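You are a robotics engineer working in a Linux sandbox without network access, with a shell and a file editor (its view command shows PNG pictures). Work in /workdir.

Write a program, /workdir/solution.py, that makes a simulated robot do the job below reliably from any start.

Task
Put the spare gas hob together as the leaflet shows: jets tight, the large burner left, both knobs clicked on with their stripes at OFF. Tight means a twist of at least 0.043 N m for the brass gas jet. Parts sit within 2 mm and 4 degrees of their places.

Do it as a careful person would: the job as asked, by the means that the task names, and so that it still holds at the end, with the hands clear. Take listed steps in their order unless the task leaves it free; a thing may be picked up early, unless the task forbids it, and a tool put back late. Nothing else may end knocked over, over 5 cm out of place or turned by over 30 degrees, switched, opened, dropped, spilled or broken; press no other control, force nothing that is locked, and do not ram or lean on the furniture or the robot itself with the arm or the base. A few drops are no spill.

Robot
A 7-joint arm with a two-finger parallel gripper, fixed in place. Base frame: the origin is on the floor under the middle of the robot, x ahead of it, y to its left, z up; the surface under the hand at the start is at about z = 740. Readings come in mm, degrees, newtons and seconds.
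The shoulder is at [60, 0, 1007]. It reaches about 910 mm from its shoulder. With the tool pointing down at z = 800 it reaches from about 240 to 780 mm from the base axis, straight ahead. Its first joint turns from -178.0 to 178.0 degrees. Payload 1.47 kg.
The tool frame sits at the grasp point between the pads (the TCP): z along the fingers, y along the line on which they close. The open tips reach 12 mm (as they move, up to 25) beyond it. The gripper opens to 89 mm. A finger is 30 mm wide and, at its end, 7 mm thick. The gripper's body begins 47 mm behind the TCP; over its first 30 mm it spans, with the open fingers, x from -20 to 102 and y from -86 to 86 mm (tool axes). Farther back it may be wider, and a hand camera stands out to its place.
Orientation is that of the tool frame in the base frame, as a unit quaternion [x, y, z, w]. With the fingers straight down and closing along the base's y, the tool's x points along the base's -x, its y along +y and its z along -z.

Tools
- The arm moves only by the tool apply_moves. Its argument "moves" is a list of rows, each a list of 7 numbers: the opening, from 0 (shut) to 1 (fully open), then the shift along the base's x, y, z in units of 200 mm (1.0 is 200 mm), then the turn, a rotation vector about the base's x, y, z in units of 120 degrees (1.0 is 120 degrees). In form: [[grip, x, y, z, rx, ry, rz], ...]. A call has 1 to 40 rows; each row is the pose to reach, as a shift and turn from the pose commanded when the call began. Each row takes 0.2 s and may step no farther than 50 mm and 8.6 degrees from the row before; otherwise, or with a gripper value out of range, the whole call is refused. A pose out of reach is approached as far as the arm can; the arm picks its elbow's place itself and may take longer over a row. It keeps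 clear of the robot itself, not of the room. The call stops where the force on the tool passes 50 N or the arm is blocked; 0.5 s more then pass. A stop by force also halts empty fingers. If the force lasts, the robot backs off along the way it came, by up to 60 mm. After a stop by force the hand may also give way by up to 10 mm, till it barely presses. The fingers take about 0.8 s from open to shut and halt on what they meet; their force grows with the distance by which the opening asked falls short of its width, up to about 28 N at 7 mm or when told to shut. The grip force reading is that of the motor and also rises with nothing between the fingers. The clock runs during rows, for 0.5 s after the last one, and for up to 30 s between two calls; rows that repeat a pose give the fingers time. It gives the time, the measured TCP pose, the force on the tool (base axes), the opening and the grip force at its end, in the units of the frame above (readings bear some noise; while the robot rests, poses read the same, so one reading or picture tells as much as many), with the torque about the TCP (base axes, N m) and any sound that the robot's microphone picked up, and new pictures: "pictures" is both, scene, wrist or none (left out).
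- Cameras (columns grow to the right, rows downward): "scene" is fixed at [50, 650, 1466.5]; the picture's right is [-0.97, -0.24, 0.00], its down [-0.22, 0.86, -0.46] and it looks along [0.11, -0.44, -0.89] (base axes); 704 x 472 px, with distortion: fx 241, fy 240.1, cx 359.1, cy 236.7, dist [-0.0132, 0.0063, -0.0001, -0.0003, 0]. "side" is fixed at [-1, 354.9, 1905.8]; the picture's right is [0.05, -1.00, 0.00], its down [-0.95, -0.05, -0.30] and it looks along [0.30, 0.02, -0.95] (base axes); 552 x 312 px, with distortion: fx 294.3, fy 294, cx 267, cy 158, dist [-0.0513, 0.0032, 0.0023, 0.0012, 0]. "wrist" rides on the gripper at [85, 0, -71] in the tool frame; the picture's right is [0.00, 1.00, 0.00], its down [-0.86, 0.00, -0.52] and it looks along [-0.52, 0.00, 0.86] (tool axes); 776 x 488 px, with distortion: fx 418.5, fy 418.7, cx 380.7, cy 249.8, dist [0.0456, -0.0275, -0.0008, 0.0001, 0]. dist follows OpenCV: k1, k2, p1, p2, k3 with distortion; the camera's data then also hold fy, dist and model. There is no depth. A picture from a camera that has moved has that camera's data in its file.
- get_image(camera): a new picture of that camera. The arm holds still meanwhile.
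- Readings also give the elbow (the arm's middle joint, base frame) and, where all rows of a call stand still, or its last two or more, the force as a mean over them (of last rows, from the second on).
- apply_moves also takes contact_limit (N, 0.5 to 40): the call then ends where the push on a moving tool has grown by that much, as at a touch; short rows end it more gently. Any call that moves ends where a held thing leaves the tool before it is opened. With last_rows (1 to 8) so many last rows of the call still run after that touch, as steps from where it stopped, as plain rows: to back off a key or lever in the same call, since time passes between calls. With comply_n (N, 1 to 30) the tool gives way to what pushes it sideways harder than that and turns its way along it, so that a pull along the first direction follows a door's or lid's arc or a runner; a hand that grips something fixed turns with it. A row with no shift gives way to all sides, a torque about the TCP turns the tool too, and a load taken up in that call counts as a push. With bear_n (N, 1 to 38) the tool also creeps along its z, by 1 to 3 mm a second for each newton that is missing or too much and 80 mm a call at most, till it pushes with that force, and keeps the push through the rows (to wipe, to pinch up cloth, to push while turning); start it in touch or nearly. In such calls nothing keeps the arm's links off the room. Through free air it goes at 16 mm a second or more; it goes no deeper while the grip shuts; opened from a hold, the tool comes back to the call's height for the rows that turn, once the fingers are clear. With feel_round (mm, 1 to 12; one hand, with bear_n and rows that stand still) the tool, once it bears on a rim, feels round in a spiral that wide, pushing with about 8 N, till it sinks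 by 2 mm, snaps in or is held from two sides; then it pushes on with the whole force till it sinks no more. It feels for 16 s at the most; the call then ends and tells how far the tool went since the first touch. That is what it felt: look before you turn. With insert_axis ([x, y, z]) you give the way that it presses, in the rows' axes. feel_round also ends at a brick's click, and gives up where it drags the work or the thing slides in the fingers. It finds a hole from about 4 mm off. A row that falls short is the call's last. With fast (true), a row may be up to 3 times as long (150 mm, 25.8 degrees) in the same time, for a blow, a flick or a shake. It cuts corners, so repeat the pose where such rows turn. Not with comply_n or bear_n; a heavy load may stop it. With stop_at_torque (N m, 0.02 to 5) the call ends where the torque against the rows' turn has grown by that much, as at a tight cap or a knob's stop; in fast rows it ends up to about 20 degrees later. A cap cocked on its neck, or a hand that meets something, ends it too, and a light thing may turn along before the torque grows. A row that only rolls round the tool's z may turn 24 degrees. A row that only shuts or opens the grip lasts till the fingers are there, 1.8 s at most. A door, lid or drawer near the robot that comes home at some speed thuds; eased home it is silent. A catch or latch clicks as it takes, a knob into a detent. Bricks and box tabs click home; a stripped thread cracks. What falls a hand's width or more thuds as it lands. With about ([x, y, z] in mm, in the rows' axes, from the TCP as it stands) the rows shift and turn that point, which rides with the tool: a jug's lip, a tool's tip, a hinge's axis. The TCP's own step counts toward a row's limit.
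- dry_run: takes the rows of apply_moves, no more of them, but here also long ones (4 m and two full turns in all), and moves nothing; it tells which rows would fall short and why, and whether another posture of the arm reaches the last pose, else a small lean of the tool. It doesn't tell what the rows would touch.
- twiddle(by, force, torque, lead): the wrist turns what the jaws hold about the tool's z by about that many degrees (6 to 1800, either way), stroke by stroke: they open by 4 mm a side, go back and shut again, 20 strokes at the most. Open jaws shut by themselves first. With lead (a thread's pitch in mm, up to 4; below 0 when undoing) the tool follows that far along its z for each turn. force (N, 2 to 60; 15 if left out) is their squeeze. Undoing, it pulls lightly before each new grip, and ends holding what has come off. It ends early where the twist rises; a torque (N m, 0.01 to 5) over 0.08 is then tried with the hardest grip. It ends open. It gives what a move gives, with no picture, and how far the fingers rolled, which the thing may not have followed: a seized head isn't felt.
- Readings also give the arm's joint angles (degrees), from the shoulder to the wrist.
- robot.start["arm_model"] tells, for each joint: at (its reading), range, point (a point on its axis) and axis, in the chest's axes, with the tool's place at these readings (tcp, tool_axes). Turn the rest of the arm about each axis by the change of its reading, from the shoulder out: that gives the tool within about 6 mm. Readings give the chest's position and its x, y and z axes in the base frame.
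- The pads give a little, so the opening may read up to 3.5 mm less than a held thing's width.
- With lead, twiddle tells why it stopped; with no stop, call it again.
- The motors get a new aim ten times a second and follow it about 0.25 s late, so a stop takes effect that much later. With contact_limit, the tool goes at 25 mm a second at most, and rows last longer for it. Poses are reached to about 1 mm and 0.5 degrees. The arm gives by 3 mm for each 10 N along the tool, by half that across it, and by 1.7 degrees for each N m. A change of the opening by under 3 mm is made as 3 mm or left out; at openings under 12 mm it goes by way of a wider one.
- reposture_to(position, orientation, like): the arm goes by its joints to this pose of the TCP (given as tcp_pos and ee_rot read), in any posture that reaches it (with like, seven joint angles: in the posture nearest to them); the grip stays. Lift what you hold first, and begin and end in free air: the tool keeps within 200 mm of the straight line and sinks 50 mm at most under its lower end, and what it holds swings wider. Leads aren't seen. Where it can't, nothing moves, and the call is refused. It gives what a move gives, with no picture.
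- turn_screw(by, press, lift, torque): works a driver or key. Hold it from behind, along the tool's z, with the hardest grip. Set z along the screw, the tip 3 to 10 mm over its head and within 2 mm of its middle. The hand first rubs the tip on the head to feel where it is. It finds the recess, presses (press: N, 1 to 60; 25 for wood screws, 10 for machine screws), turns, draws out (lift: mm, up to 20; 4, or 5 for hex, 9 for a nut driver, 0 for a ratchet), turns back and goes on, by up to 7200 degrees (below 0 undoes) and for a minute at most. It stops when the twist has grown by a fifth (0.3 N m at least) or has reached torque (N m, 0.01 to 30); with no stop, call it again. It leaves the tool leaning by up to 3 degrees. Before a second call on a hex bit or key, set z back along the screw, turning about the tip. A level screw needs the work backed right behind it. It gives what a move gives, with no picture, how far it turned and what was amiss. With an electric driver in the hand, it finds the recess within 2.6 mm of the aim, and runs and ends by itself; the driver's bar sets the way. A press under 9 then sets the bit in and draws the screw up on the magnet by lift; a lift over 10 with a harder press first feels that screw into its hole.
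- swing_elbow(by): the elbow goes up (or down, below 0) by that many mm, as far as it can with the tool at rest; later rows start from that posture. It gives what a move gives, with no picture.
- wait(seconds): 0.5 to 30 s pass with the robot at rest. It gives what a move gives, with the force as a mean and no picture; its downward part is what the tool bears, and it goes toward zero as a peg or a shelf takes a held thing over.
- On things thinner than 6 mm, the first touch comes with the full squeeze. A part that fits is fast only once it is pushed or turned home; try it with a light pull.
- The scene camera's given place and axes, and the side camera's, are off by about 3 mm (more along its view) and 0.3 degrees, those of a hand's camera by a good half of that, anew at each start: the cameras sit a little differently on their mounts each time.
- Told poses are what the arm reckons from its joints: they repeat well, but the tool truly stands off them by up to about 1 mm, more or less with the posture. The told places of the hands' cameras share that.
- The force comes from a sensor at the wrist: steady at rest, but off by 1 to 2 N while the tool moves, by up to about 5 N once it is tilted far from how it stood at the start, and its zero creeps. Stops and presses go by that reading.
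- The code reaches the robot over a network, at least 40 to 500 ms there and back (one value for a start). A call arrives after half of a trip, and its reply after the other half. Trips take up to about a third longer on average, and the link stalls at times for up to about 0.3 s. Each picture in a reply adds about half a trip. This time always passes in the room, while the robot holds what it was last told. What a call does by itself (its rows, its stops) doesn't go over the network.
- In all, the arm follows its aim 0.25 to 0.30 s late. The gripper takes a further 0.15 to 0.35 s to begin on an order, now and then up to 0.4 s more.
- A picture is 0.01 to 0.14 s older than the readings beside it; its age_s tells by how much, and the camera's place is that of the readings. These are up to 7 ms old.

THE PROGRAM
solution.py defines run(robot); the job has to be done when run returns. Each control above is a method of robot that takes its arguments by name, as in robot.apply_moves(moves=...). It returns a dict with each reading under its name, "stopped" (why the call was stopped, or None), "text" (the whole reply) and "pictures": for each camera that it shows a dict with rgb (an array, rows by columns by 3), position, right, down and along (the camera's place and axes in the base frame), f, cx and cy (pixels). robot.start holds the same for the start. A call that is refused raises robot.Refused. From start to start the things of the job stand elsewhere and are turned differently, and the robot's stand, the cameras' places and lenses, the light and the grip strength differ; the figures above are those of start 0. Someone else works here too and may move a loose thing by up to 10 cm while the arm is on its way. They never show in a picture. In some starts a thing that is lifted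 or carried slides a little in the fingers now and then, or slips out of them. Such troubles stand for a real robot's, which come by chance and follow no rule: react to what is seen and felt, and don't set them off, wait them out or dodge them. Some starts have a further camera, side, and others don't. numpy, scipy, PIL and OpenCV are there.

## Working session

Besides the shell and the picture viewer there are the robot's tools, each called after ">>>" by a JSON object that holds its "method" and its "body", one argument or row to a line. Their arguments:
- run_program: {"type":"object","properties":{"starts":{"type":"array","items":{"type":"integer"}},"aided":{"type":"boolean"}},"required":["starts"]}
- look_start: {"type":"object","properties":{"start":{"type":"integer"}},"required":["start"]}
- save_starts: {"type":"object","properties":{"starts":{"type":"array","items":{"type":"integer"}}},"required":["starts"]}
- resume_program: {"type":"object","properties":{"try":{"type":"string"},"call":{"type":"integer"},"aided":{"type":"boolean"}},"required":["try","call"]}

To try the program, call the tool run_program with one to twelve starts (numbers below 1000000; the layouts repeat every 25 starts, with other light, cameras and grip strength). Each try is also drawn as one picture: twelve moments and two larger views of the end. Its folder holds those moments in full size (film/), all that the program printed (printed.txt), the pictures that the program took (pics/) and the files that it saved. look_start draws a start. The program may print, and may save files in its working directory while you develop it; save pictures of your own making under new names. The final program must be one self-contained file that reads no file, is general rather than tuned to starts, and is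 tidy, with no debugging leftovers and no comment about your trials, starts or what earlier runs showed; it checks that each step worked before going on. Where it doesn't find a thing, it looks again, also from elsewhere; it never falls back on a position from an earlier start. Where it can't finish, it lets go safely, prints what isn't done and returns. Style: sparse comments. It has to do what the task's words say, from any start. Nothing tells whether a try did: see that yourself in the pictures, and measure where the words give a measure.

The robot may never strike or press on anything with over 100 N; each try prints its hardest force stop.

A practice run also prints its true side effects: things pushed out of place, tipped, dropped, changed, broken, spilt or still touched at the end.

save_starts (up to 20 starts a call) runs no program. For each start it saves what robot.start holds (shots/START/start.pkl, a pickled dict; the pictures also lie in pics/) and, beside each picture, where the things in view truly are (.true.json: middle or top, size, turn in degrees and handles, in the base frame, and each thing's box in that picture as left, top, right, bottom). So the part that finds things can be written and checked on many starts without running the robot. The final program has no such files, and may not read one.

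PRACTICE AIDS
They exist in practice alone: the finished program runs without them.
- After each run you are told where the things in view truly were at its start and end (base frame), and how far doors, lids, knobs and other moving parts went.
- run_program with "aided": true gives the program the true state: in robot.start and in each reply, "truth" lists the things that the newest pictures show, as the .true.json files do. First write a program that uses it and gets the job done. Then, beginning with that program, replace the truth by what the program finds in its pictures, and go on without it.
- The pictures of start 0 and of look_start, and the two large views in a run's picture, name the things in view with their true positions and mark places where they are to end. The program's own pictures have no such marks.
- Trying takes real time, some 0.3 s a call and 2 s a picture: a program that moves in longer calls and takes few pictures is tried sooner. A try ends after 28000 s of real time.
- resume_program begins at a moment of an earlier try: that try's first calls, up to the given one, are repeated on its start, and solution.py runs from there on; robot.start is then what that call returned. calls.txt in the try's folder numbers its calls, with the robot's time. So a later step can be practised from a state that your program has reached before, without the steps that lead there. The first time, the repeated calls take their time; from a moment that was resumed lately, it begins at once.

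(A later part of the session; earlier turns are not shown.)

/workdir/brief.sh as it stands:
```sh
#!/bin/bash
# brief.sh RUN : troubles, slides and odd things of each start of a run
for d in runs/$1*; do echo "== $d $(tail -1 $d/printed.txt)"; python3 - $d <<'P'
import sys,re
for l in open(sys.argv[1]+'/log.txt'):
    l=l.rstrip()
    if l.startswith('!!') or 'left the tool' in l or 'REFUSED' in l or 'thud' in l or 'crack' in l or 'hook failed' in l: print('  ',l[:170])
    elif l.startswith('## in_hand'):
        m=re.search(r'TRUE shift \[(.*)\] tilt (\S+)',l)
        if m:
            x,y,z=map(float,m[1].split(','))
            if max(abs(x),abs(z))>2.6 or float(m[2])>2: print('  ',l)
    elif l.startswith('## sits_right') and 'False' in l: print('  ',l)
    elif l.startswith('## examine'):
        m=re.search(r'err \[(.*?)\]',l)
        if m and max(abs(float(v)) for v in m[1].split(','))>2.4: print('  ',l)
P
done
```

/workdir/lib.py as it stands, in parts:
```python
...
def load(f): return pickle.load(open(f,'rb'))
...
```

>>> {"method": "run_program", "body": {
  "starts": [17,23,48,18,42,73],
  "aided": true
}}

```text
start 17: the program ran to its end; ended at 1045 s after 514 calls; force stops 0; side effects: none; picture: runs/032_start17/film.png
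truly, at the start (base frame, mm): spare gas hob middle [561.0, 11.0, 770.0], turned -91.0 degrees; mixing tube middle [398.0, -107.0, 753.0], turned -16.0 degrees; steel drip ring middle [380.0, -293.0, 747.0], turned -87.0 degrees; large burner crown middle [635.0, -441.0, 749.0], turned 124.0 degrees; large burner cap middle [436.0, -467.0, 748.0], turned -113.0 degrees; iron pan support middle [588.0, -293.0, 768.0], turned -95.0 degrees; mixing tube middle [374.0, 192.0, 753.0], turned -19.0 degrees; steel drip ring middle [444.0, 336.0, 747.0], turned -33.0 degrees; small burner crown middle [498.0, 471.0, 749.0], turned 35.0 degrees; small burner cap middle [382.0, 513.0, 748.0], turned -76.0 degrees; iron pan support middle [641.0, 320.0, 768.0], turned -4.0 degrees; brass gas jet middle [309.0, 26.0, 747.0], turned -161.0 degrees; black gas knob middle [394.0, -164.0, 753.0], turned -95.0 degrees; brass gas jet middle [356.0, -44.0, 747.0], turned 49.0 degrees; black gas knob middle [395.0, 108.0, 753.0], turned 88.0 degrees
truly, at the end (base frame, mm): spare gas hob middle [561.0, 11.0, 770.0], turned -91.0 degrees; mixing tube middle [590.0, -67.0, 803.0], turned -21.0 degrees; steel drip ring middle [590.0, -67.0, 797.0], turned -52.0 degrees; large burner crown middle [593.0, 109.0, 817.0], turned 174.0 degrees; large burner cap middle [592.0, 109.0, 828.0], turned -50.0 degrees; iron pan support middle [591.0, -67.0, 818.0], turned -91.0 degrees; mixing tube middle [593.0, 109.0, 803.0], turned -37.0 degrees; steel drip ring middle [593.0, 108.0, 797.0], turned -52.0 degrees; small burner crown middle [590.0, -68.0, 817.0], turned -20.0 degrees; small burner cap middle [590.0, -68.0, 828.0], turned -141.0 degrees; iron pan support middle [592.0, 109.0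, 818.0], turned -1.0 degrees; brass gas jet middle [592.0, 109.0, 799.0], turned 71.0 degrees; black gas knob middle [473.0, -66.0, 805.0], turned -91.0 degrees; brass gas jet middle [591.0, -67.0, 799.0], turned 94.0 degrees; black gas knob middle [474.0, 110.0, 805.0], turned -90.0 degrees; gas hob leaflet middle [841.0, -85.0, 873.0], turned -85.0 degrees
stopped in row 2: the held thing left the tool; the commanded pose is now the measured one; trying again
calls 514 pictures 113 time 1044.7

start 23: the program ran to its end; ended at 1078 s after 588 calls; force stops 0; side effects: none; picture: runs/032_start23/film.png
truly, at the start (base frame, mm): spare gas hob middle [522.0, -20.0, 770.0], turned -89.0 degrees; mixing tube middle [356.0, -1.0, 753.0], turned 101.0 degrees; steel drip ring middle [352.0, -348.0, 747.0], turned -81.0 degrees; large burner crown middle [515.0, -524.0, 749.0], turned -46.0 degrees; large burner cap middle [350.0, -564.0, 748.0], turned 48.0 degrees; iron pan support middle [586.0, -379.0, 768.0], turned -5.0 degrees; mixing tube middle [382.0, 376.0, 753.0], turned 58.0 degrees; steel drip ring middle [324.0, 244.0, 747.0], turned -92.0 degrees; small burner crown middle [351.0, 477.0, 749.0], turned 171.0 degrees; small burner cap middle [558.0, 443.0, 748.0], turned -42.0 degrees; iron pan support middle [519.0, 278.0, 768.0], turned -89.0 degrees; brass gas jet middle [353.0, -89.0, 747.0], turned 137.0 degrees; black gas knob middle [325.0, -176.0, 753.0], turned 150.0 degrees; brass gas jet middle [299.0, -25.0, 747.0], turned -36.0 degrees; black gas knob middle [328.0, 104.0, 753.0], turned 121.0 degrees
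truly, at the end (base frame, mm): spare gas hob middle [522.0, -20.0, 770.0], turned -89.0 degrees; mixing tube middle [553.0, -97.0, 803.0], turned 90.0 degrees; steel drip ring middle [553.0, -97.0, 797.0], turned -42.0 degrees; large burner crown middle [551.0, 80.0, 817.0], turned 135.0 degrees; large burner cap middle [551.0, 80.0, 828.0], turned 105.0 degrees; iron pan support middle [553.0, -96.0, 818.0], turned 1.0 degrees; mixing tube middle [550.0, 80.0, 803.0], turned 50.0 degrees; steel drip ring middle [549.0, 81.0, 797.0], turned -125.0 degrees; small burner crown middle [553.0, -96.0, 817.0], turned 101.0 degrees; small burner cap middle [554.0, -96.0, 828.0], turned -95.0 degrees; iron pan support middle [550.0, 80.0, 818.0], turned -89.0 degrees; brass gas jet middle [553.0, -97.0, 799.0], turned 97.0 degrees; black gas knob middle [435.0, -99.0, 805.0], turned -89.0 degrees; brass gas jet middle [550.0, 79.0, 799.0], turned 115.0 degrees; black gas knob middle [432.0, 77.0, 805.0], turned -89.0 degrees; gas hob leaflet middle [798.0, -30.0, 873.0], turned -91.0 degrees
the large crown does not sit right
calls 588 pictures 125 time 1078.2

start 48: the program ran to its end; ended at 942 s after 488 calls; force stops 0; side effects: none; picture: runs/032_start48/film.png
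truly, at the start (base frame, mm): spare gas hob middle [522.0, -20.0, 770.0], turned -89.0 degrees; mixing tube middle [356.0, -1.0, 753.0], turned 101.0 degrees; steel drip ring middle [352.0, -348.0, 747.0], turned -81.0 degrees; large burner crown middle [515.0, -524.0, 749.0], turned -46.0 degrees; large burner cap middle [350.0, -564.0, 748.0], turned 48.0 degrees; iron pan support middle [586.0, -379.0, 768.0], turned -5.0 degrees; mixing tube middle [382.0, 376.0, 753.0], turned 58.0 degrees; steel drip ring middle [324.0, 244.0, 747.0], turned -92.0 degrees; small burner crown middle [351.0, 477.0, 749.0], turned 171.0 degrees; small burner cap middle [558.0, 443.0, 748.0], turned -42.0 degrees; iron pan support middle [519.0, 278.0, 768.0], turned -89.0 degrees; brass gas jet middle [353.0, -89.0, 747.0], turned 137.0 degrees; black gas knob middle [325.0, -176.0, 753.0], turned 150.0 degrees; brass gas jet middle [299.0, -25.0, 747.0], turned -36.0 degrees; black gas knob middle [328.0, 104.0, 753.0], turned 121.0 degrees
truly, at the end (base frame, mm): spare gas hob middle [522.0, -20.0, 770.0], turned -89.0 degrees; mixing tube middle [553.0, -97.0, 803.0], turned 92.0 degrees; steel drip ring middle [553.0, -97.0, 797.0], turned -41.0 degrees; large burner crown middle [550.0, 79.0, 817.0], turned 12.0 degrees; large burner cap middle [550.0, 79.0, 828.0], turned 105.0 degrees; iron pan support middle [553.0, -97.0, 818.0], turned 1.0 degrees; mixing tube middle [550.0, 79.0, 803.0], turned 19.0 degrees; steel drip ring middle [551.0, 79.0, 797.0], turned -126.0 degrees; small burner crown middle [553.0, -97.0, 817.0], turned 100.0 degrees; small burner cap middle [553.0, -97.0, 828.0], turned -95.0 degrees; iron pan support middle [550.0, 79.0, 818.0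], turned -89.0 degrees; black gas knob middle [435.0, -99.0, 805.0], turned -89.0 degrees; brass gas jet middle [550.0, 79.0, 799.0], turned 114.0 degrees; black gas knob middle [432.0, 77.0, 805.0], turned -89.0 degrees; gas hob leaflet middle [798.0, -30.0, 873.0], turned -91.0 degrees
calls 488 pictures 104 time 941.4

start 18: the program ran to its end; ended at 1030 s after 513 calls; force stops 0; side effects: none; picture: runs/032_start18/film.png
truly, at the start (base frame, mm): spare gas hob middle [543.0, 109.0, 770.0], turned -90.0 degrees; mixing tube middle [390.0, -132.0, 753.0], turned 7.0 degrees; steel drip ring middle [495.0, -233.0, 747.0], turned -85.0 degrees; large burner crown middle [530.0, -382.0, 749.0], turned -153.0 degrees; large burner cap middle [337.0, -303.0, 748.0], turned -66.0 degrees; iron pan support middle [675.0, -279.0, 768.0], turned 77.0 degrees; mixing tube middle [366.0, 287.0, 753.0], turned 170.0 degrees; steel drip ring middle [391.0, 416.0, 747.0], turned -117.0 degrees; small burner crown middle [361.0, 631.0, 749.0], turned -7.0 degrees; small burner cap middle [520.0, 572.0, 748.0], turned -4.0 degrees; iron pan support middle [597.0, 429.0, 768.0], turned -11.0 degrees; brass gas jet middle [383.0, 17.0, 747.0], turned -125.0 degrees; black gas knob middle [355.0, 69.0, 753.0], turned 164.0 degrees; brass gas jet middle [307.0, 91.0, 747.0], turned -124.0 degrees; black gas knob middle [340.0, 218.0, 753.0], turned 128.0 degrees
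truly, at the end (base frame, mm): spare gas hob middle [543.0, 109.0, 770.0], turned -90.0 degrees; mixing tube middle [573.0, 32.0, 803.0], turned 32.0 degrees; steel drip ring middle [573.0, 31.0, 797.0], turned -53.0 degrees; large burner crown middle [574.0, 208.0, 817.0], turned -92.0 degrees; large burner cap middle [575.0, 209.0, 828.0], turned -42.0 degrees; iron pan support middle [573.0, 32.0, 818.0], turned 90.0 degrees; mixing tube middle [574.0, 208.0, 803.0], turned 149.0 degrees; steel drip ring middle [574.0, 207.0, 797.0], turned -147.0 degrees; small burner crown middle [573.0, 32.0, 817.0], turned -68.0 degrees; small burner cap middle [573.0, 32.0, 828.0], turned -52.0 degrees; iron pan support middle [573.0, 208.0, 818.0], turned -90.0 degrees; brass gas jet middle [573.0, 32.0, 799.0], turned 71.0 degrees; black gas knob middle [455.0, 32.0, 805.0], turned -90.0 degrees; brass gas jet middle [573.0, 208.0, 799.0], turned 89.0 degrees; black gas knob middle [455.0, 208.0, 805.0], turned -90.0 degrees; gas hob leaflet middle [836.0, 174.0, 873.0], turned -88.0 degrees
calls 513 pictures 112 time 1029.8

start 42: the program ran to its end; ended at 996 s after 541 calls; force stops 0; side effects: none; picture: runs/032_start42/film.png
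truly, at the start (base frame, mm): spare gas hob middle [561.0, 11.0, 770.0], turned -91.0 degrees; mixing tube middle [398.0, -107.0, 753.0], turned -16.0 degrees; steel drip ring middle [379.0, -293.0, 747.0], turned -88.0 degrees; large burner crown middle [635.0, -442.0, 749.0], turned 124.0 degrees; large burner cap middle [436.0, -467.0, 748.0], turned -113.0 degrees; iron pan support middle [588.0, -293.0, 768.0], turned -95.0 degrees; mixing tube middle [374.0, 192.0, 753.0], turned -19.0 degrees; steel drip ring middle [444.0, 336.0, 747.0], turned -33.0 degrees; small burner crown middle [498.0, 471.0, 749.0], turned 35.0 degrees; small burner cap middle [382.0, 512.0, 748.0], turned -76.0 degrees; iron pan support middle [641.0, 320.0, 768.0], turned -4.0 degrees; brass gas jet middle [309.0, 26.0, 747.0], turned -161.0 degrees; black gas knob middle [394.0, -164.0, 753.0], turned -95.0 degrees; brass gas jet middle [356.0, -44.0, 747.0], turned 49.0 degrees; black gas knob middle [395.0, 107.0, 753.0], turned 88.0 degrees
truly, at the end (base frame, mm): spare gas hob middle [561.0, 11.0, 770.0], turned -91.0 degrees; mixing tube middle [591.0, -67.0, 803.0], turned -8.0 degrees; steel drip ring middle [591.0, -68.0, 797.0], turned -50.0 degrees; large burner crown middle [594.0, 109.0, 817.0], turned -145.0 degrees; large burner cap middle [594.0, 110.0, 828.0], turned -50.0 degrees; iron pan support middle [590.0, -67.0, 818.0], turned -91.0 degrees; mixing tube middle [593.0, 109.0, 803.0], turned -35.0 degrees; steel drip ring middle [592.0, 108.0, 797.0], turned -62.0 degrees; small burner crown middle [590.0, -67.0, 817.0], turned -21.0 degrees; small burner cap middle [590.0, -67.0, 828.0], turned -141.0 degrees; iron pan support middle [593.0, 110.0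, 818.0], turned 0.0 degrees; brass gas jet middle [592.0, 109.0, 799.0], turned 94.0 degrees; black gas knob middle [473.0, -65.0, 805.0], turned -91.0 degrees; brass gas jet middle [591.0, -67.0, 799.0], turned 121.0 degrees; black gas knob middle [474.0, 111.0, 805.0], turned -90.0 degrees; gas hob leaflet middle [841.0, -86.0, 873.0], turned -85.0 degrees
stopped in row 7: the held thing left the tool; the commanded pose is now the measured one; trying again
the large crown is no longer where it was; trying again
calls 541 pictures 117 time 995.2

start 73: the program ran to its end; ended at 1006 s after 512 calls; force stops 0; side effects: none; picture: runs/032_start73/film.png
truly, at the start (base frame, mm): spare gas hob middle [522.0, -20.0, 770.0], turned -89.0 degrees; mixing tube middle [356.0, -1.0, 753.0], turned 101.0 degrees; steel drip ring middle [352.0, -348.0, 747.0], turned -81.0 degrees; large burner crown middle [515.0, -524.0, 749.0], turned -46.0 degrees; large burner cap middle [350.0, -564.0, 748.0], turned 48.0 degrees; iron pan support middle [586.0, -379.0, 768.0], turned -5.0 degrees; mixing tube middle [382.0, 376.0, 753.0], turned 58.0 degrees; steel drip ring middle [324.0, 244.0, 747.0], turned -92.0 degrees; small burner crown middle [351.0, 477.0, 749.0], turned 171.0 degrees; small burner cap middle [558.0, 443.0, 748.0], turned -42.0 degrees; iron pan support middle [519.0, 278.0, 768.0], turned -89.0 degrees; brass gas jet middle [353.0, -89.0, 747.0], turned 137.0 degrees; black gas knob middle [325.0, -176.0, 753.0], turned 150.0 degrees; brass gas jet middle [299.0, -25.0, 747.0], turned -36.0 degrees; black gas knob middle [328.0, 104.0, 753.0], turned 121.0 degrees
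truly, at the end (base frame, mm): spare gas hob middle [522.0, -20.0, 770.0], turned -89.0 degrees; mixing tube middle [553.0, -96.0, 803.0], turned 108.0 degrees; steel drip ring middle [553.0, -97.0, 797.0], turned -42.0 degrees; large burner crown middle [551.0, 80.0, 817.0], turned 12.0 degrees; large burner cap middle [552.0, 80.0, 828.0], turned 105.0 degrees; iron pan support middle [554.0, -97.0, 818.0], turned 1.0 degrees; mixing tube middle [551.0, 80.0, 803.0], turned 18.0 degrees; steel drip ring middle [551.0, 80.0, 797.0], turned -126.0 degrees; small burner crown middle [553.0, -96.0, 817.0], turned 98.0 degrees; small burner cap middle [553.0, -96.0, 828.0], turned -95.0 degrees; iron pan support middle [549.0, 79.0, 818.0], turned -89.0 degrees; brass gas jet middle [553.0, -96.0, 799.0], turned 96.0 degrees; black gas knob middle [435.0, -98.0, 805.0], turned -89.0 degrees; black gas knob middle [432.0, 77.0, 805.0], turned -89.0 degrees; gas hob leaflet middle [798.0, -30.0, 873.0], turned -91.0 degrees
the drip ring has slid in the fingers; trying again
calls 512 pictures 111 time 1005.5
```

```bash
cd /workdir; cp -r src bak4; ./brief.sh 032 | cut -c1-190; grep -h "out of reach" runs/032*/log.txt | grep -v swing_elbow | sed -E 's/Mz \S+ //; s/ F \[[^]]*\]//; s/out of reach, approached as far as the arm can//' | cut -c1-200 | head; grep -n "sits_right large crown" runs/032_start23/log.txt | cut -c1-150 | head
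```

```text
== runs/032_start17 calls 514 pictures 113 time 1044.7
   236 travel.rise.go t 549.8 [479.8, 294.5, 867.6] F [0.2, 0.2, 0.1] Mz 0.0 w 0.0 q [12, 16, 24, 116, -8, 50, 0] stopped in row 2: the held thing left the tool
   !! advance stopped in row 2: the held thing left the tool; the commanded pose is now the measured one
== runs/032_start18 calls 513 pictures 112 time 1029.8
== runs/032_start23 calls 588 pictures 125 time 1078.2
   ## sits_right large crown -1 False share 0.30 off 0.8 err [19.8, -17.1, 3.0] true tilt 46 yaw 165.0 mine 0.9
   ## sits_right large crown -1 False share 0.32 off 1.2 err [19.7, -17.1, 3.0] true tilt 46 yaw 165.0 mine 0.9
   ## sits_right large crown -1 False share 0.29 off 2.1 err [19.7, -17.1, 3.0] true tilt 46 yaw 165.0 mine 0.9
== runs/032_start42 calls 541 pictures 117 time 995.2
   118 carry.travel.go t 255.6 [402.0, -20.1, 854.2] F [-0.2, 0.0, -0.1] Mz -0.01 w 0.0 q [-19, -14, 16, 152, 6, 42, -4] stopped in row 7: the held thing left the tool
   !! advance stopped in row 7: the held thing left the tool; the commanded pose is now the measured one
   !! advance the large crown is no longer where it was
   ## in_hand pan support shift -1.9 share 0.74 TRUE shift [-0.8, 0.0, 2.8] tilt 2
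== runs/032_start48 calls 488 pictures 104 time 941.4
== runs/032_start73 calls 512 pictures 111 time 1005.5
   ## in_hand drip ring shift -1.0 share 0.31 TRUE shift [0.4, 0.6, 8.5] tilt 4
   !! advance the drip ring has slid in the fingers
   ## in_hand pan support shift 1.3 share 0.35 TRUE shift [-1.6, 0.1, 3.3] tilt 4
402:## sits_right large crown -1 True share 0.95 off 1.1 err [-1.3, -0.1, 0.0] true tilt 0 yaw 12.0 mine 0.9
442:## sits_right large crown -1 False share 0.30 off 0.8 err [19.8, -17.1, 3.0] true tilt 46 yaw 165.0 mine 0.9
446:## sits_right large crown -1 False share 0.32 off 1.2 err [19.7, -17.1, 3.0] true tilt 46 yaw 165.0 mine 0.9
451:## sits_right large crown -1 False share 0.29 off 2.1 err [19.7, -17.1, 3.0] true tilt 46 yaw 165.0 mine 0.9
528:## sits_right large crown -1 True share 0.98 off 0.6 err [0.8, -1.1, 0.0] true tilt 0 yaw 135.0 mine 0.9
```

```bash
cd /workdir && sed -n 385,443p runs/032_start23/log.txt | sed -E 's/Mz \S+ //; s/ q \[[^]]*\]//' | cut -c1-200
```

```text
## hob_unmoved False 0
307 travel.rise.go t 637.7 [549.2, 79.1, 879.5] F [0.0, 0.0, -0.5] w 57.5 
308 carry.travel.go t 640.0 [426.6, -30.7, 880.6] F [0.0, 0.2, -0.5] w 57.5 
309 PIC advance.put_in_place.carry_to_hob
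310 carry.travel.go t 642.5 [549.3, 77.9, 860.9] F [-0.3, 0.3, -0.6] w 57.5 
311 PIC advance.put_in_place.carry_to_hob
## in_hand large crown shift 0.7 share 0.92 TRUE shift [1.4, -1.0, 0.7] tilt 0
## in_hand large crown shift 1.2 share 0.85 TRUE shift [1.7, -0.7, 0.5] tilt 0
312 lower_home.descend.go t 643.8 [549.4, 78.7, 845.0] F [0.1, 0.3, -0.5] w 57.5 
313 lower_home.lower.go t 646.6 [549.8, 78.2, 833.0] F [0.0, 0.0, 0.6] w 57.5 stopped in row 11: TOUCH
## lower_home short 0.6
314 put_in_place.let_go.grip t 648.7 [549.8, 78.2, 833.0] F [0.0, -0.1, 0.2] w 65.9 
## advance DONE large crown -1 setbacks 0 t 648.7 cpu 38
315 look_at.rise.go t 649.6 [549.4, 78.5, 868.0] F [0.0, 0.1, -0.1] w 65.9 
316 look_at.travel.go t 651.3 [478.8, -25.2, 962.3] F [0.0, 0.4, 0.0] w 4.1 
317 PIC watch_hob.look.look_at
## track_hob True 3 [551.1, -9.1, 790.0] -89.11 err [-1.6, -0.8] -0.11
## sits_right large crown -1 True share 0.95 off 1.1 err [-1.3, -0.1, 0.0] true tilt 0 yaw 12.0 mine 0.9
## sits_right drip ring 1 True share 0.88 off 0.6 err [-0.6, -0.1, 0.5] true tilt 0 yaw -42.0 mine 0.9
## sits_right mixing tube 1 True share 0.90 off 0.8 err [-0.6, -0.1, 0.0] true tilt 0 yaw 90.0 mine 0.9
318 look_at.travel.go t 656.4 [336.7, 452.8, 867.3] F [0.3, 0.1, 0.4] w 88.8 
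319 swing_elbow t 657.4 [336.2, 452.5, 867.3] F [0.3, 0.3, 0.0] w 88.8 out of reach, approached as far as the arm can: row 1
320 travel.descend.go t 658.4 [336.5, 452.8, 824.2] F [0.2, 0.9, 0.1] w 88.8 
321 PIC find.examine.look_at
## examine small crown at [-488.0, -193.0, -50.0] -> [-488.1, -191.7, -41.0] tilt 0 err [0.8, -1.0, 0.0] true tilt 0 yaw 171.0 mine 0.0
## choose_grasp ready True w 42 twist 0 pitch 0 roll 0 slack 166 intr 0
322 grip.rise.go t 659.8 [336.5, 451.8, 864.2] F [0.0, 0.5, 0.1] w 88.8 
323 grip.rise.go t 660.7 [336.2, 452.6, 868.1] F [0.1, 1.0, 0.2] w 88.8 
324 grip.travel.go t 662.2 [351.8, 476.8, 868.6] F [0.4, 1.0, 0.3] w 54.0 
325 swing_elbow t 663.5 [351.8, 476.4, 868.2] F [-0.1, 0.6, 0.0] w 54.0 out of reach, approached as far as the arm can: row 1
326 travel.descend.go t 664.6 [351.4, 475.7, 793.7] F [-0.1, 0.3, 0.5] w 54.0 
327 PIC advance.grip
328 advance.grip.go t 667.8 [351.9, 476.0, 766.2] F [-0.1, 0.4, 0.6] w 54.0 
329 advance.grip.grip t 669.8 [351.8, 476.0, 766.3] F [-0.3, 0.2, 0.5] w 41.6 
330 PIC advance.put_in_place
331 travel.rise.go t 671.2 [352.0, 476.2, 807.4] F [-0.2, 0.2, -0.5] w 41.6 
332 travel.rise.go t 672.5 [351.4, 476.0, 872.8] F [-0.2, 0.5, -0.2] w 41.6 
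333 carry.travel.go t 676.0 [552.3, -97.1, 871.9] F [-0.4, 0.6, -0.3] w 41.6 
334 PIC advance.put_in_place.carry_to_hob
## hob_unmoved False 0
335 travel.rise.go t 677.2 [552.6, -97.0, 880.2] F [-0.1, 0.2, 0.2] w 41.6 
336 carry.travel.go t 679.6 [426.8, -31.2, 879.9] F [0.1, 0.1, 0.1] w 41.6 
337 PIC advance.put_in_place.carry_to_hob
338 carry.travel.go t 682.2 [552.4, -96.3, 871.9] F [0.2, 0.7, -0.2] w 41.6 
339 PIC advance.put_in_place.carry_to_hob
## in_hand small crown shift -0.3 share 0.90 TRUE shift [0.4, -1.2, -0.1] tilt 0
## in_hand small crown shift -1.2 share 0.97 TRUE shift [-0.4, -0.2, -0.5] tilt 0
340 lower_home.descend.go t 683.4 [552.2, -97.3, 847.9] F [-0.4, 0.1, 0.0] w 41.6 
341 lower_home.lower.go t 686.2 [552.5, -96.6, 834.4] F [-0.1, 0.2, 0.4] w 41.3 stopped in row 11: TOUCH
## lower_home short -0.0
342 put_in_place.let_go.grip t 687.6 [552.5, -96.7, 834.4] F [-0.1, 0.3, 0.0] w 50.5 
## advance DONE small crown 1 setbacks 0 t 687.6 cpu 40
343 look_at.rise.go t 689.2 [552.6, -98.2, 867.0] F [-0.3, 0.4, 0.3] w 50.5 
344 look_at.travel.go t 690.9 [478.7, -25.1, 962.3] F [-0.4, 0.3, -0.1] w 1.9 
345 PIC watch_hob.look.look_at
## track_hob True 3 [551.1, -9.1, 790.0] -89.11 err [-1.6, -0.8] -0.11
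## sits_right small crown 1 True share 0.99 off 0.6 err [-0.5, -1.1, 0.0] true tilt 0 yaw 101.0 mine 0.9
## sits_right large crown -1 False share 0.30 off 0.8 err [19.8, -17.1, 3.0] true tilt 46 yaw 165.0 mine 0.9
346 look_at.travel.go t 692.4 [458.5, 39.2, 923.3] F [-0.5, 0.5, 0.3] w 1.9 
```

```bash
cd /workdir && python3 - <<'P'
import pickle,glob
for n in (311,317,321,327,330,334,337,339,345):
    d=pickle.load(open(f'runs/032_start23/v{n:04d}.pkl','rb'))
    print(n,d['where'],[(t['name'],t['centre'],t['tilt'],t['yaw']) for t in d['T'] if 'large burner crown' in t['name'] or 'tube' in t['name']])
P
grep -n -E "^(333|335|336|338|34[0-4]) " runs/032_start23/log.txt | cut -c1-220; grep -rn "sits_right.*False" runs/02[3-8]*/log.txt runs/030*/log.txt | grep -v "027_\|025_" | cut -c1-170 | head
```

```text
311 advance.put_in_place.carry_to_hob [('mixing tube', [553.0, -97.0, 803.0], 0, 90.0), ('large burner crown', [551.0, 79.0, 845.0], 0, 12.0), ('mixing tube', [550.0, 79.0, 803.0], 0, 21.0)]
317 watch_hob.look.look_at [('mixing tube', [553.0, -97.0, 803.0], 0, 90.0), ('large burner crown', [551.0, 79.0, 817.0], 0, 12.0), ('mixing tube', [550.0, 79.0, 803.0], 0, 21.0)]
321 find.examine.look_at [('mixing tube', [553.0, -97.0, 803.0], 0, 90.0), ('large burner crown', [551.0, 79.0, 817.0], 0, 12.0), ('mixing tube', [550.0, 79.0, 803.0], 0, 21.0)]
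327 advance.grip [('mixing tube', [553.0, -97.0, 803.0], 0, 90.0), ('large burner crown', [551.0, 79.0, 817.0], 0, 12.0), ('mixing tube', [550.0, 79.0, 803.0], 0, 21.0)]
330 advance.put_in_place [('mixing tube', [553.0, -97.0, 803.0], 0, 90.0), ('large burner crown', [551.0, 79.0, 817.0], 0, 12.0), ('mixing tube', [550.0, 79.0, 803.0], 0, 21.0)]
334 advance.put_in_place.carry_to_hob [('mixing tube', [553.0, -97.0, 803.0], 0, 90.0), ('large burner crown', [551.0, 79.0, 817.0], 0, 12.0), ('mixing tube', [550.0, 79.0, 803.0], 0, 21.0)]
337 advance.put_in_place.carry_to_hob [('mixing tube', [553.0, -97.0, 803.0], 0, 90.0), ('large burner crown', [551.0, 79.0, 817.0], 0, 12.0), ('mixing tube', [550.0, 79.0, 803.0], 0, 21.0)]
339 advance.put_in_place.carry_to_hob [('mixing tube', [553.0, -97.0, 803.0], 0, 90.0), ('large burner crown', [551.0, 79.0, 817.0], 0, 12.0), ('mixing tube', [550.0, 79.0, 803.0], 0, 21.0)]
345 watch_hob.look.look_at [('mixing tube', [553.0, -97.0, 803.0], 0, 90.0), ('large burner crown', [530.0, 96.0, 814.0], 46, 165.0), ('mixing tube', [549.0, 79.0, 805.0], 6, 45.0)]
422:333 carry.travel.go t 676.0 [552.3, -97.1, 871.9] F [-0.4, 0.6, -0.3] Mz 0.0 w 41.6 q [8, 13, -20, 118, 6, 50, -4] 
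425:335 travel.rise.go t 677.2 [552.6, -97.0, 880.2] F [-0.1, 0.2, 0.2] Mz 0.0 w 41.6 q [8, 12, -20, 117, 5, 51, -4] 
426:336 carry.travel.go t 679.6 [426.8, -31.2, 879.9] F [0.1, 0.1, 0.1] Mz 0.01 w 41.6 q [11, -12, -16, 145, -5, 47, -2] 
428:338 carry.travel.go t 682.2 [552.4, -96.3, 871.9] F [0.2, 0.7, -0.2] Mz 0.0 w 41.6 q [7, 13, -19, 118, 6, 50, -4] 
432:340 lower_home.descend.go t 683.4 [552.2, -97.3, 847.9] F [-0.4, 0.1, 0.0] Mz -0.01 w 41.6 q [7, 16, -19, 119, 7, 46, -5] 
433:341 lower_home.lower.go t 686.2 [552.5, -96.6, 834.4] F [-0.1, 0.2, 0.4] Mz 0.0 w 41.3 q [6, 17, -18, 120, 8, 45, -5] stopped in row 11: TOUCH
435:342 put_in_place.let_go.grip t 687.6 [552.5, -96.7, 834.4] F [-0.1, 0.3, 0.0] Mz 0.01 w 50.5 q [6, 17, -18, 120, 8, 45, -5] 
437:343 look_at.rise.go t 689.2 [552.6, -98.2, 867.0] F [-0.3, 0.4, 0.3] Mz 0.0 w 50.5 q [7, 14, -19, 118, 6, 50, -4] 
438:344 look_at.travel.go t 690.9 [478.7, -25.1, 962.3] F [-0.4, 0.3, -0.1] Mz -0.02 w 1.9 q [9, -25, -14, 151, -8, 29, 1] 
runs/024_start53/log.txt:473:## sits_right small crown 1 False share 0.30 off 1.2 err [0.8, 2.7, 0.0] true tilt 0 yaw 40.0 mine 4.0
runs/024_start53/log.txt:478:## sits_right small crown 1 False share 0.23 off 2.9 err [0.8, 2.7, 0.0] true tilt 0 yaw 40.0 mine 4.0
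runs/024_start53/log.txt:484:## sits_right small crown 1 False share 0.29 off 2.0 err [0.8, 2.7, 0.0] true tilt 0 yaw 40.0 mine 4.0
runs/024_start53/log.txt:486:## sits_right mixing tube 1 False share 0.26 off 2.3 err [0.8, 1.7, 0.0] true tilt 0 yaw 70.0 mine 4.0
runs/024_start53/log.txt:492:## sits_right mixing tube 1 False share 0.00 off 0.0 err [0.8, 1.7, 0.0] true tilt 0 yaw 70.0 mine 4.0
runs/024_start53/log.txt:498:## sits_right mixing tube 1 False share 0.15 off 2.0 err [0.8, 1.7, 0.0] true tilt 0 yaw 70.0 mine 4.0
runs/024_start53/log.txt:499:## sits_right jet 1 False share 0.00 off 0.0 err [0.8, 0.7, 0.0] true tilt 0 yaw 74.0 mine 4.0
runs/024_start53/log.txt:505:## sits_right jet 1 False share 0.00 off 0.0 err [0.8, 0.7, 0.0] true tilt 0 yaw 74.0 mine 4.0
runs/024_start53/log.txt:511:## sits_right jet 1 False share 0.00 off 0.0 err [0.8, 0.7, 0.0] true tilt 0 yaw 74.0 mine 4.0
runs/024_start65/log.txt:660:## sits_right knob 1 False share 0.72 off 1.4 err [-0.9, 0.2, 0.5] true tilt 0 yaw -95.0 mine -4.2
```

```bash
cd /workdir && ls runs/032_start17 | grep -v pkl | head; cat > endchk.py <<'P'
import sys,glob,pickle,numpy as np
Z={'brass gas jet':799,'mixing tube':803,'steel drip ring':797,'large burner crown':817,'small burner crown':817,'large burner cap':828,'small burner cap':828,'iron pan support':818,'black gas knob':805}
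for d in sorted(glob.glob(f'runs/{sys.argv[1]}*')):
    T=pickle.load(open(sorted(glob.glob(d+'/v*.pkl'))[-1],'rb'))['T']
    h=[t for t in T if t['name']=='spare gas hob'][0]; a=np.radians(h['yaw']); R=np.array([[np.cos(a),-np.sin(a)],[np.sin(a),np.cos(a)]])
    jets=[np.array(t['centre'][:2]) for t in T if t['name']=='mixing tube']
    o=np.mean(jets,0) if len(jets)==2 else np.array(h['centre'][:2])+R@[-11.2,30.9]
    out=[];n=0;worst=0
    for t in T:
        if t['name'] in Z:
            n+=1; x,y=(np.array(t['centre'][:2])-o)@R
            want=(-88 if 'large' in t['name'] else 88 if 'small' in t['name'] else 88*np.sign(x), -118 if 'knob' in t['name'] else 0)
            e=np.hypot(x-want[0],y-want[1]); dy=(t['yaw']-h['yaw']+45)%90-45 if 'support' in t['name'] else (t['yaw']-h['yaw']+180)%360-180 if 'knob' in t['name'] else 0
            worst=max(worst,e)
            if e>2.4 or abs(t['centre'][2]-Z[t['name']])>1.1 or t['tilt']>2 or abs(dy)>3: out.append((t['name'],round(e,1),t['centre'][2],t['tilt'],dy))
    print(d,n,'parts, worst',round(worst,1),out or 'ok')
P
python3 endchk.py 032; python3 endchk.py 028
```

```text
calls.txt
film
film.png
log.txt
pics
printed.txt
solution.py
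runs/032_start17 14 parts, worst 1.5 ok
runs/032_start18 14 parts, worst 1.8 ok
runs/032_start23 14 parts, worst 1.8 ok
runs/032_start42 14 parts, worst 1.8 ok
runs/032_start48 14 parts, worst 1.0 ok
runs/032_start73 14 parts, worst 1.8 ok
runs/028_start14 14 parts, worst 2.8 [('steel drip ring', np.float64(2.8), 797.0, 0, 0)]
runs/028_start32 14 parts, worst 1.7 ok
runs/028_start34 14 parts, worst 2.2 ok
runs/028_start51 14 parts, worst 1.3 ok
runs/028_start53 14 parts, worst 1.7 ok
runs/028_start59 14 parts, worst 2.4 ok
runs/028_start60 14 parts, worst 1.4 ok
runs/028_start63 14 parts, worst 1.5 ok
runs/028_start77 14 parts, worst 1.3 ok
runs/028_start79 14 parts, worst 1.5 ok
runs/028_start80 14 parts, worst 1.9 ok
runs/028_start83 14 parts, worst 1.0 ok
```

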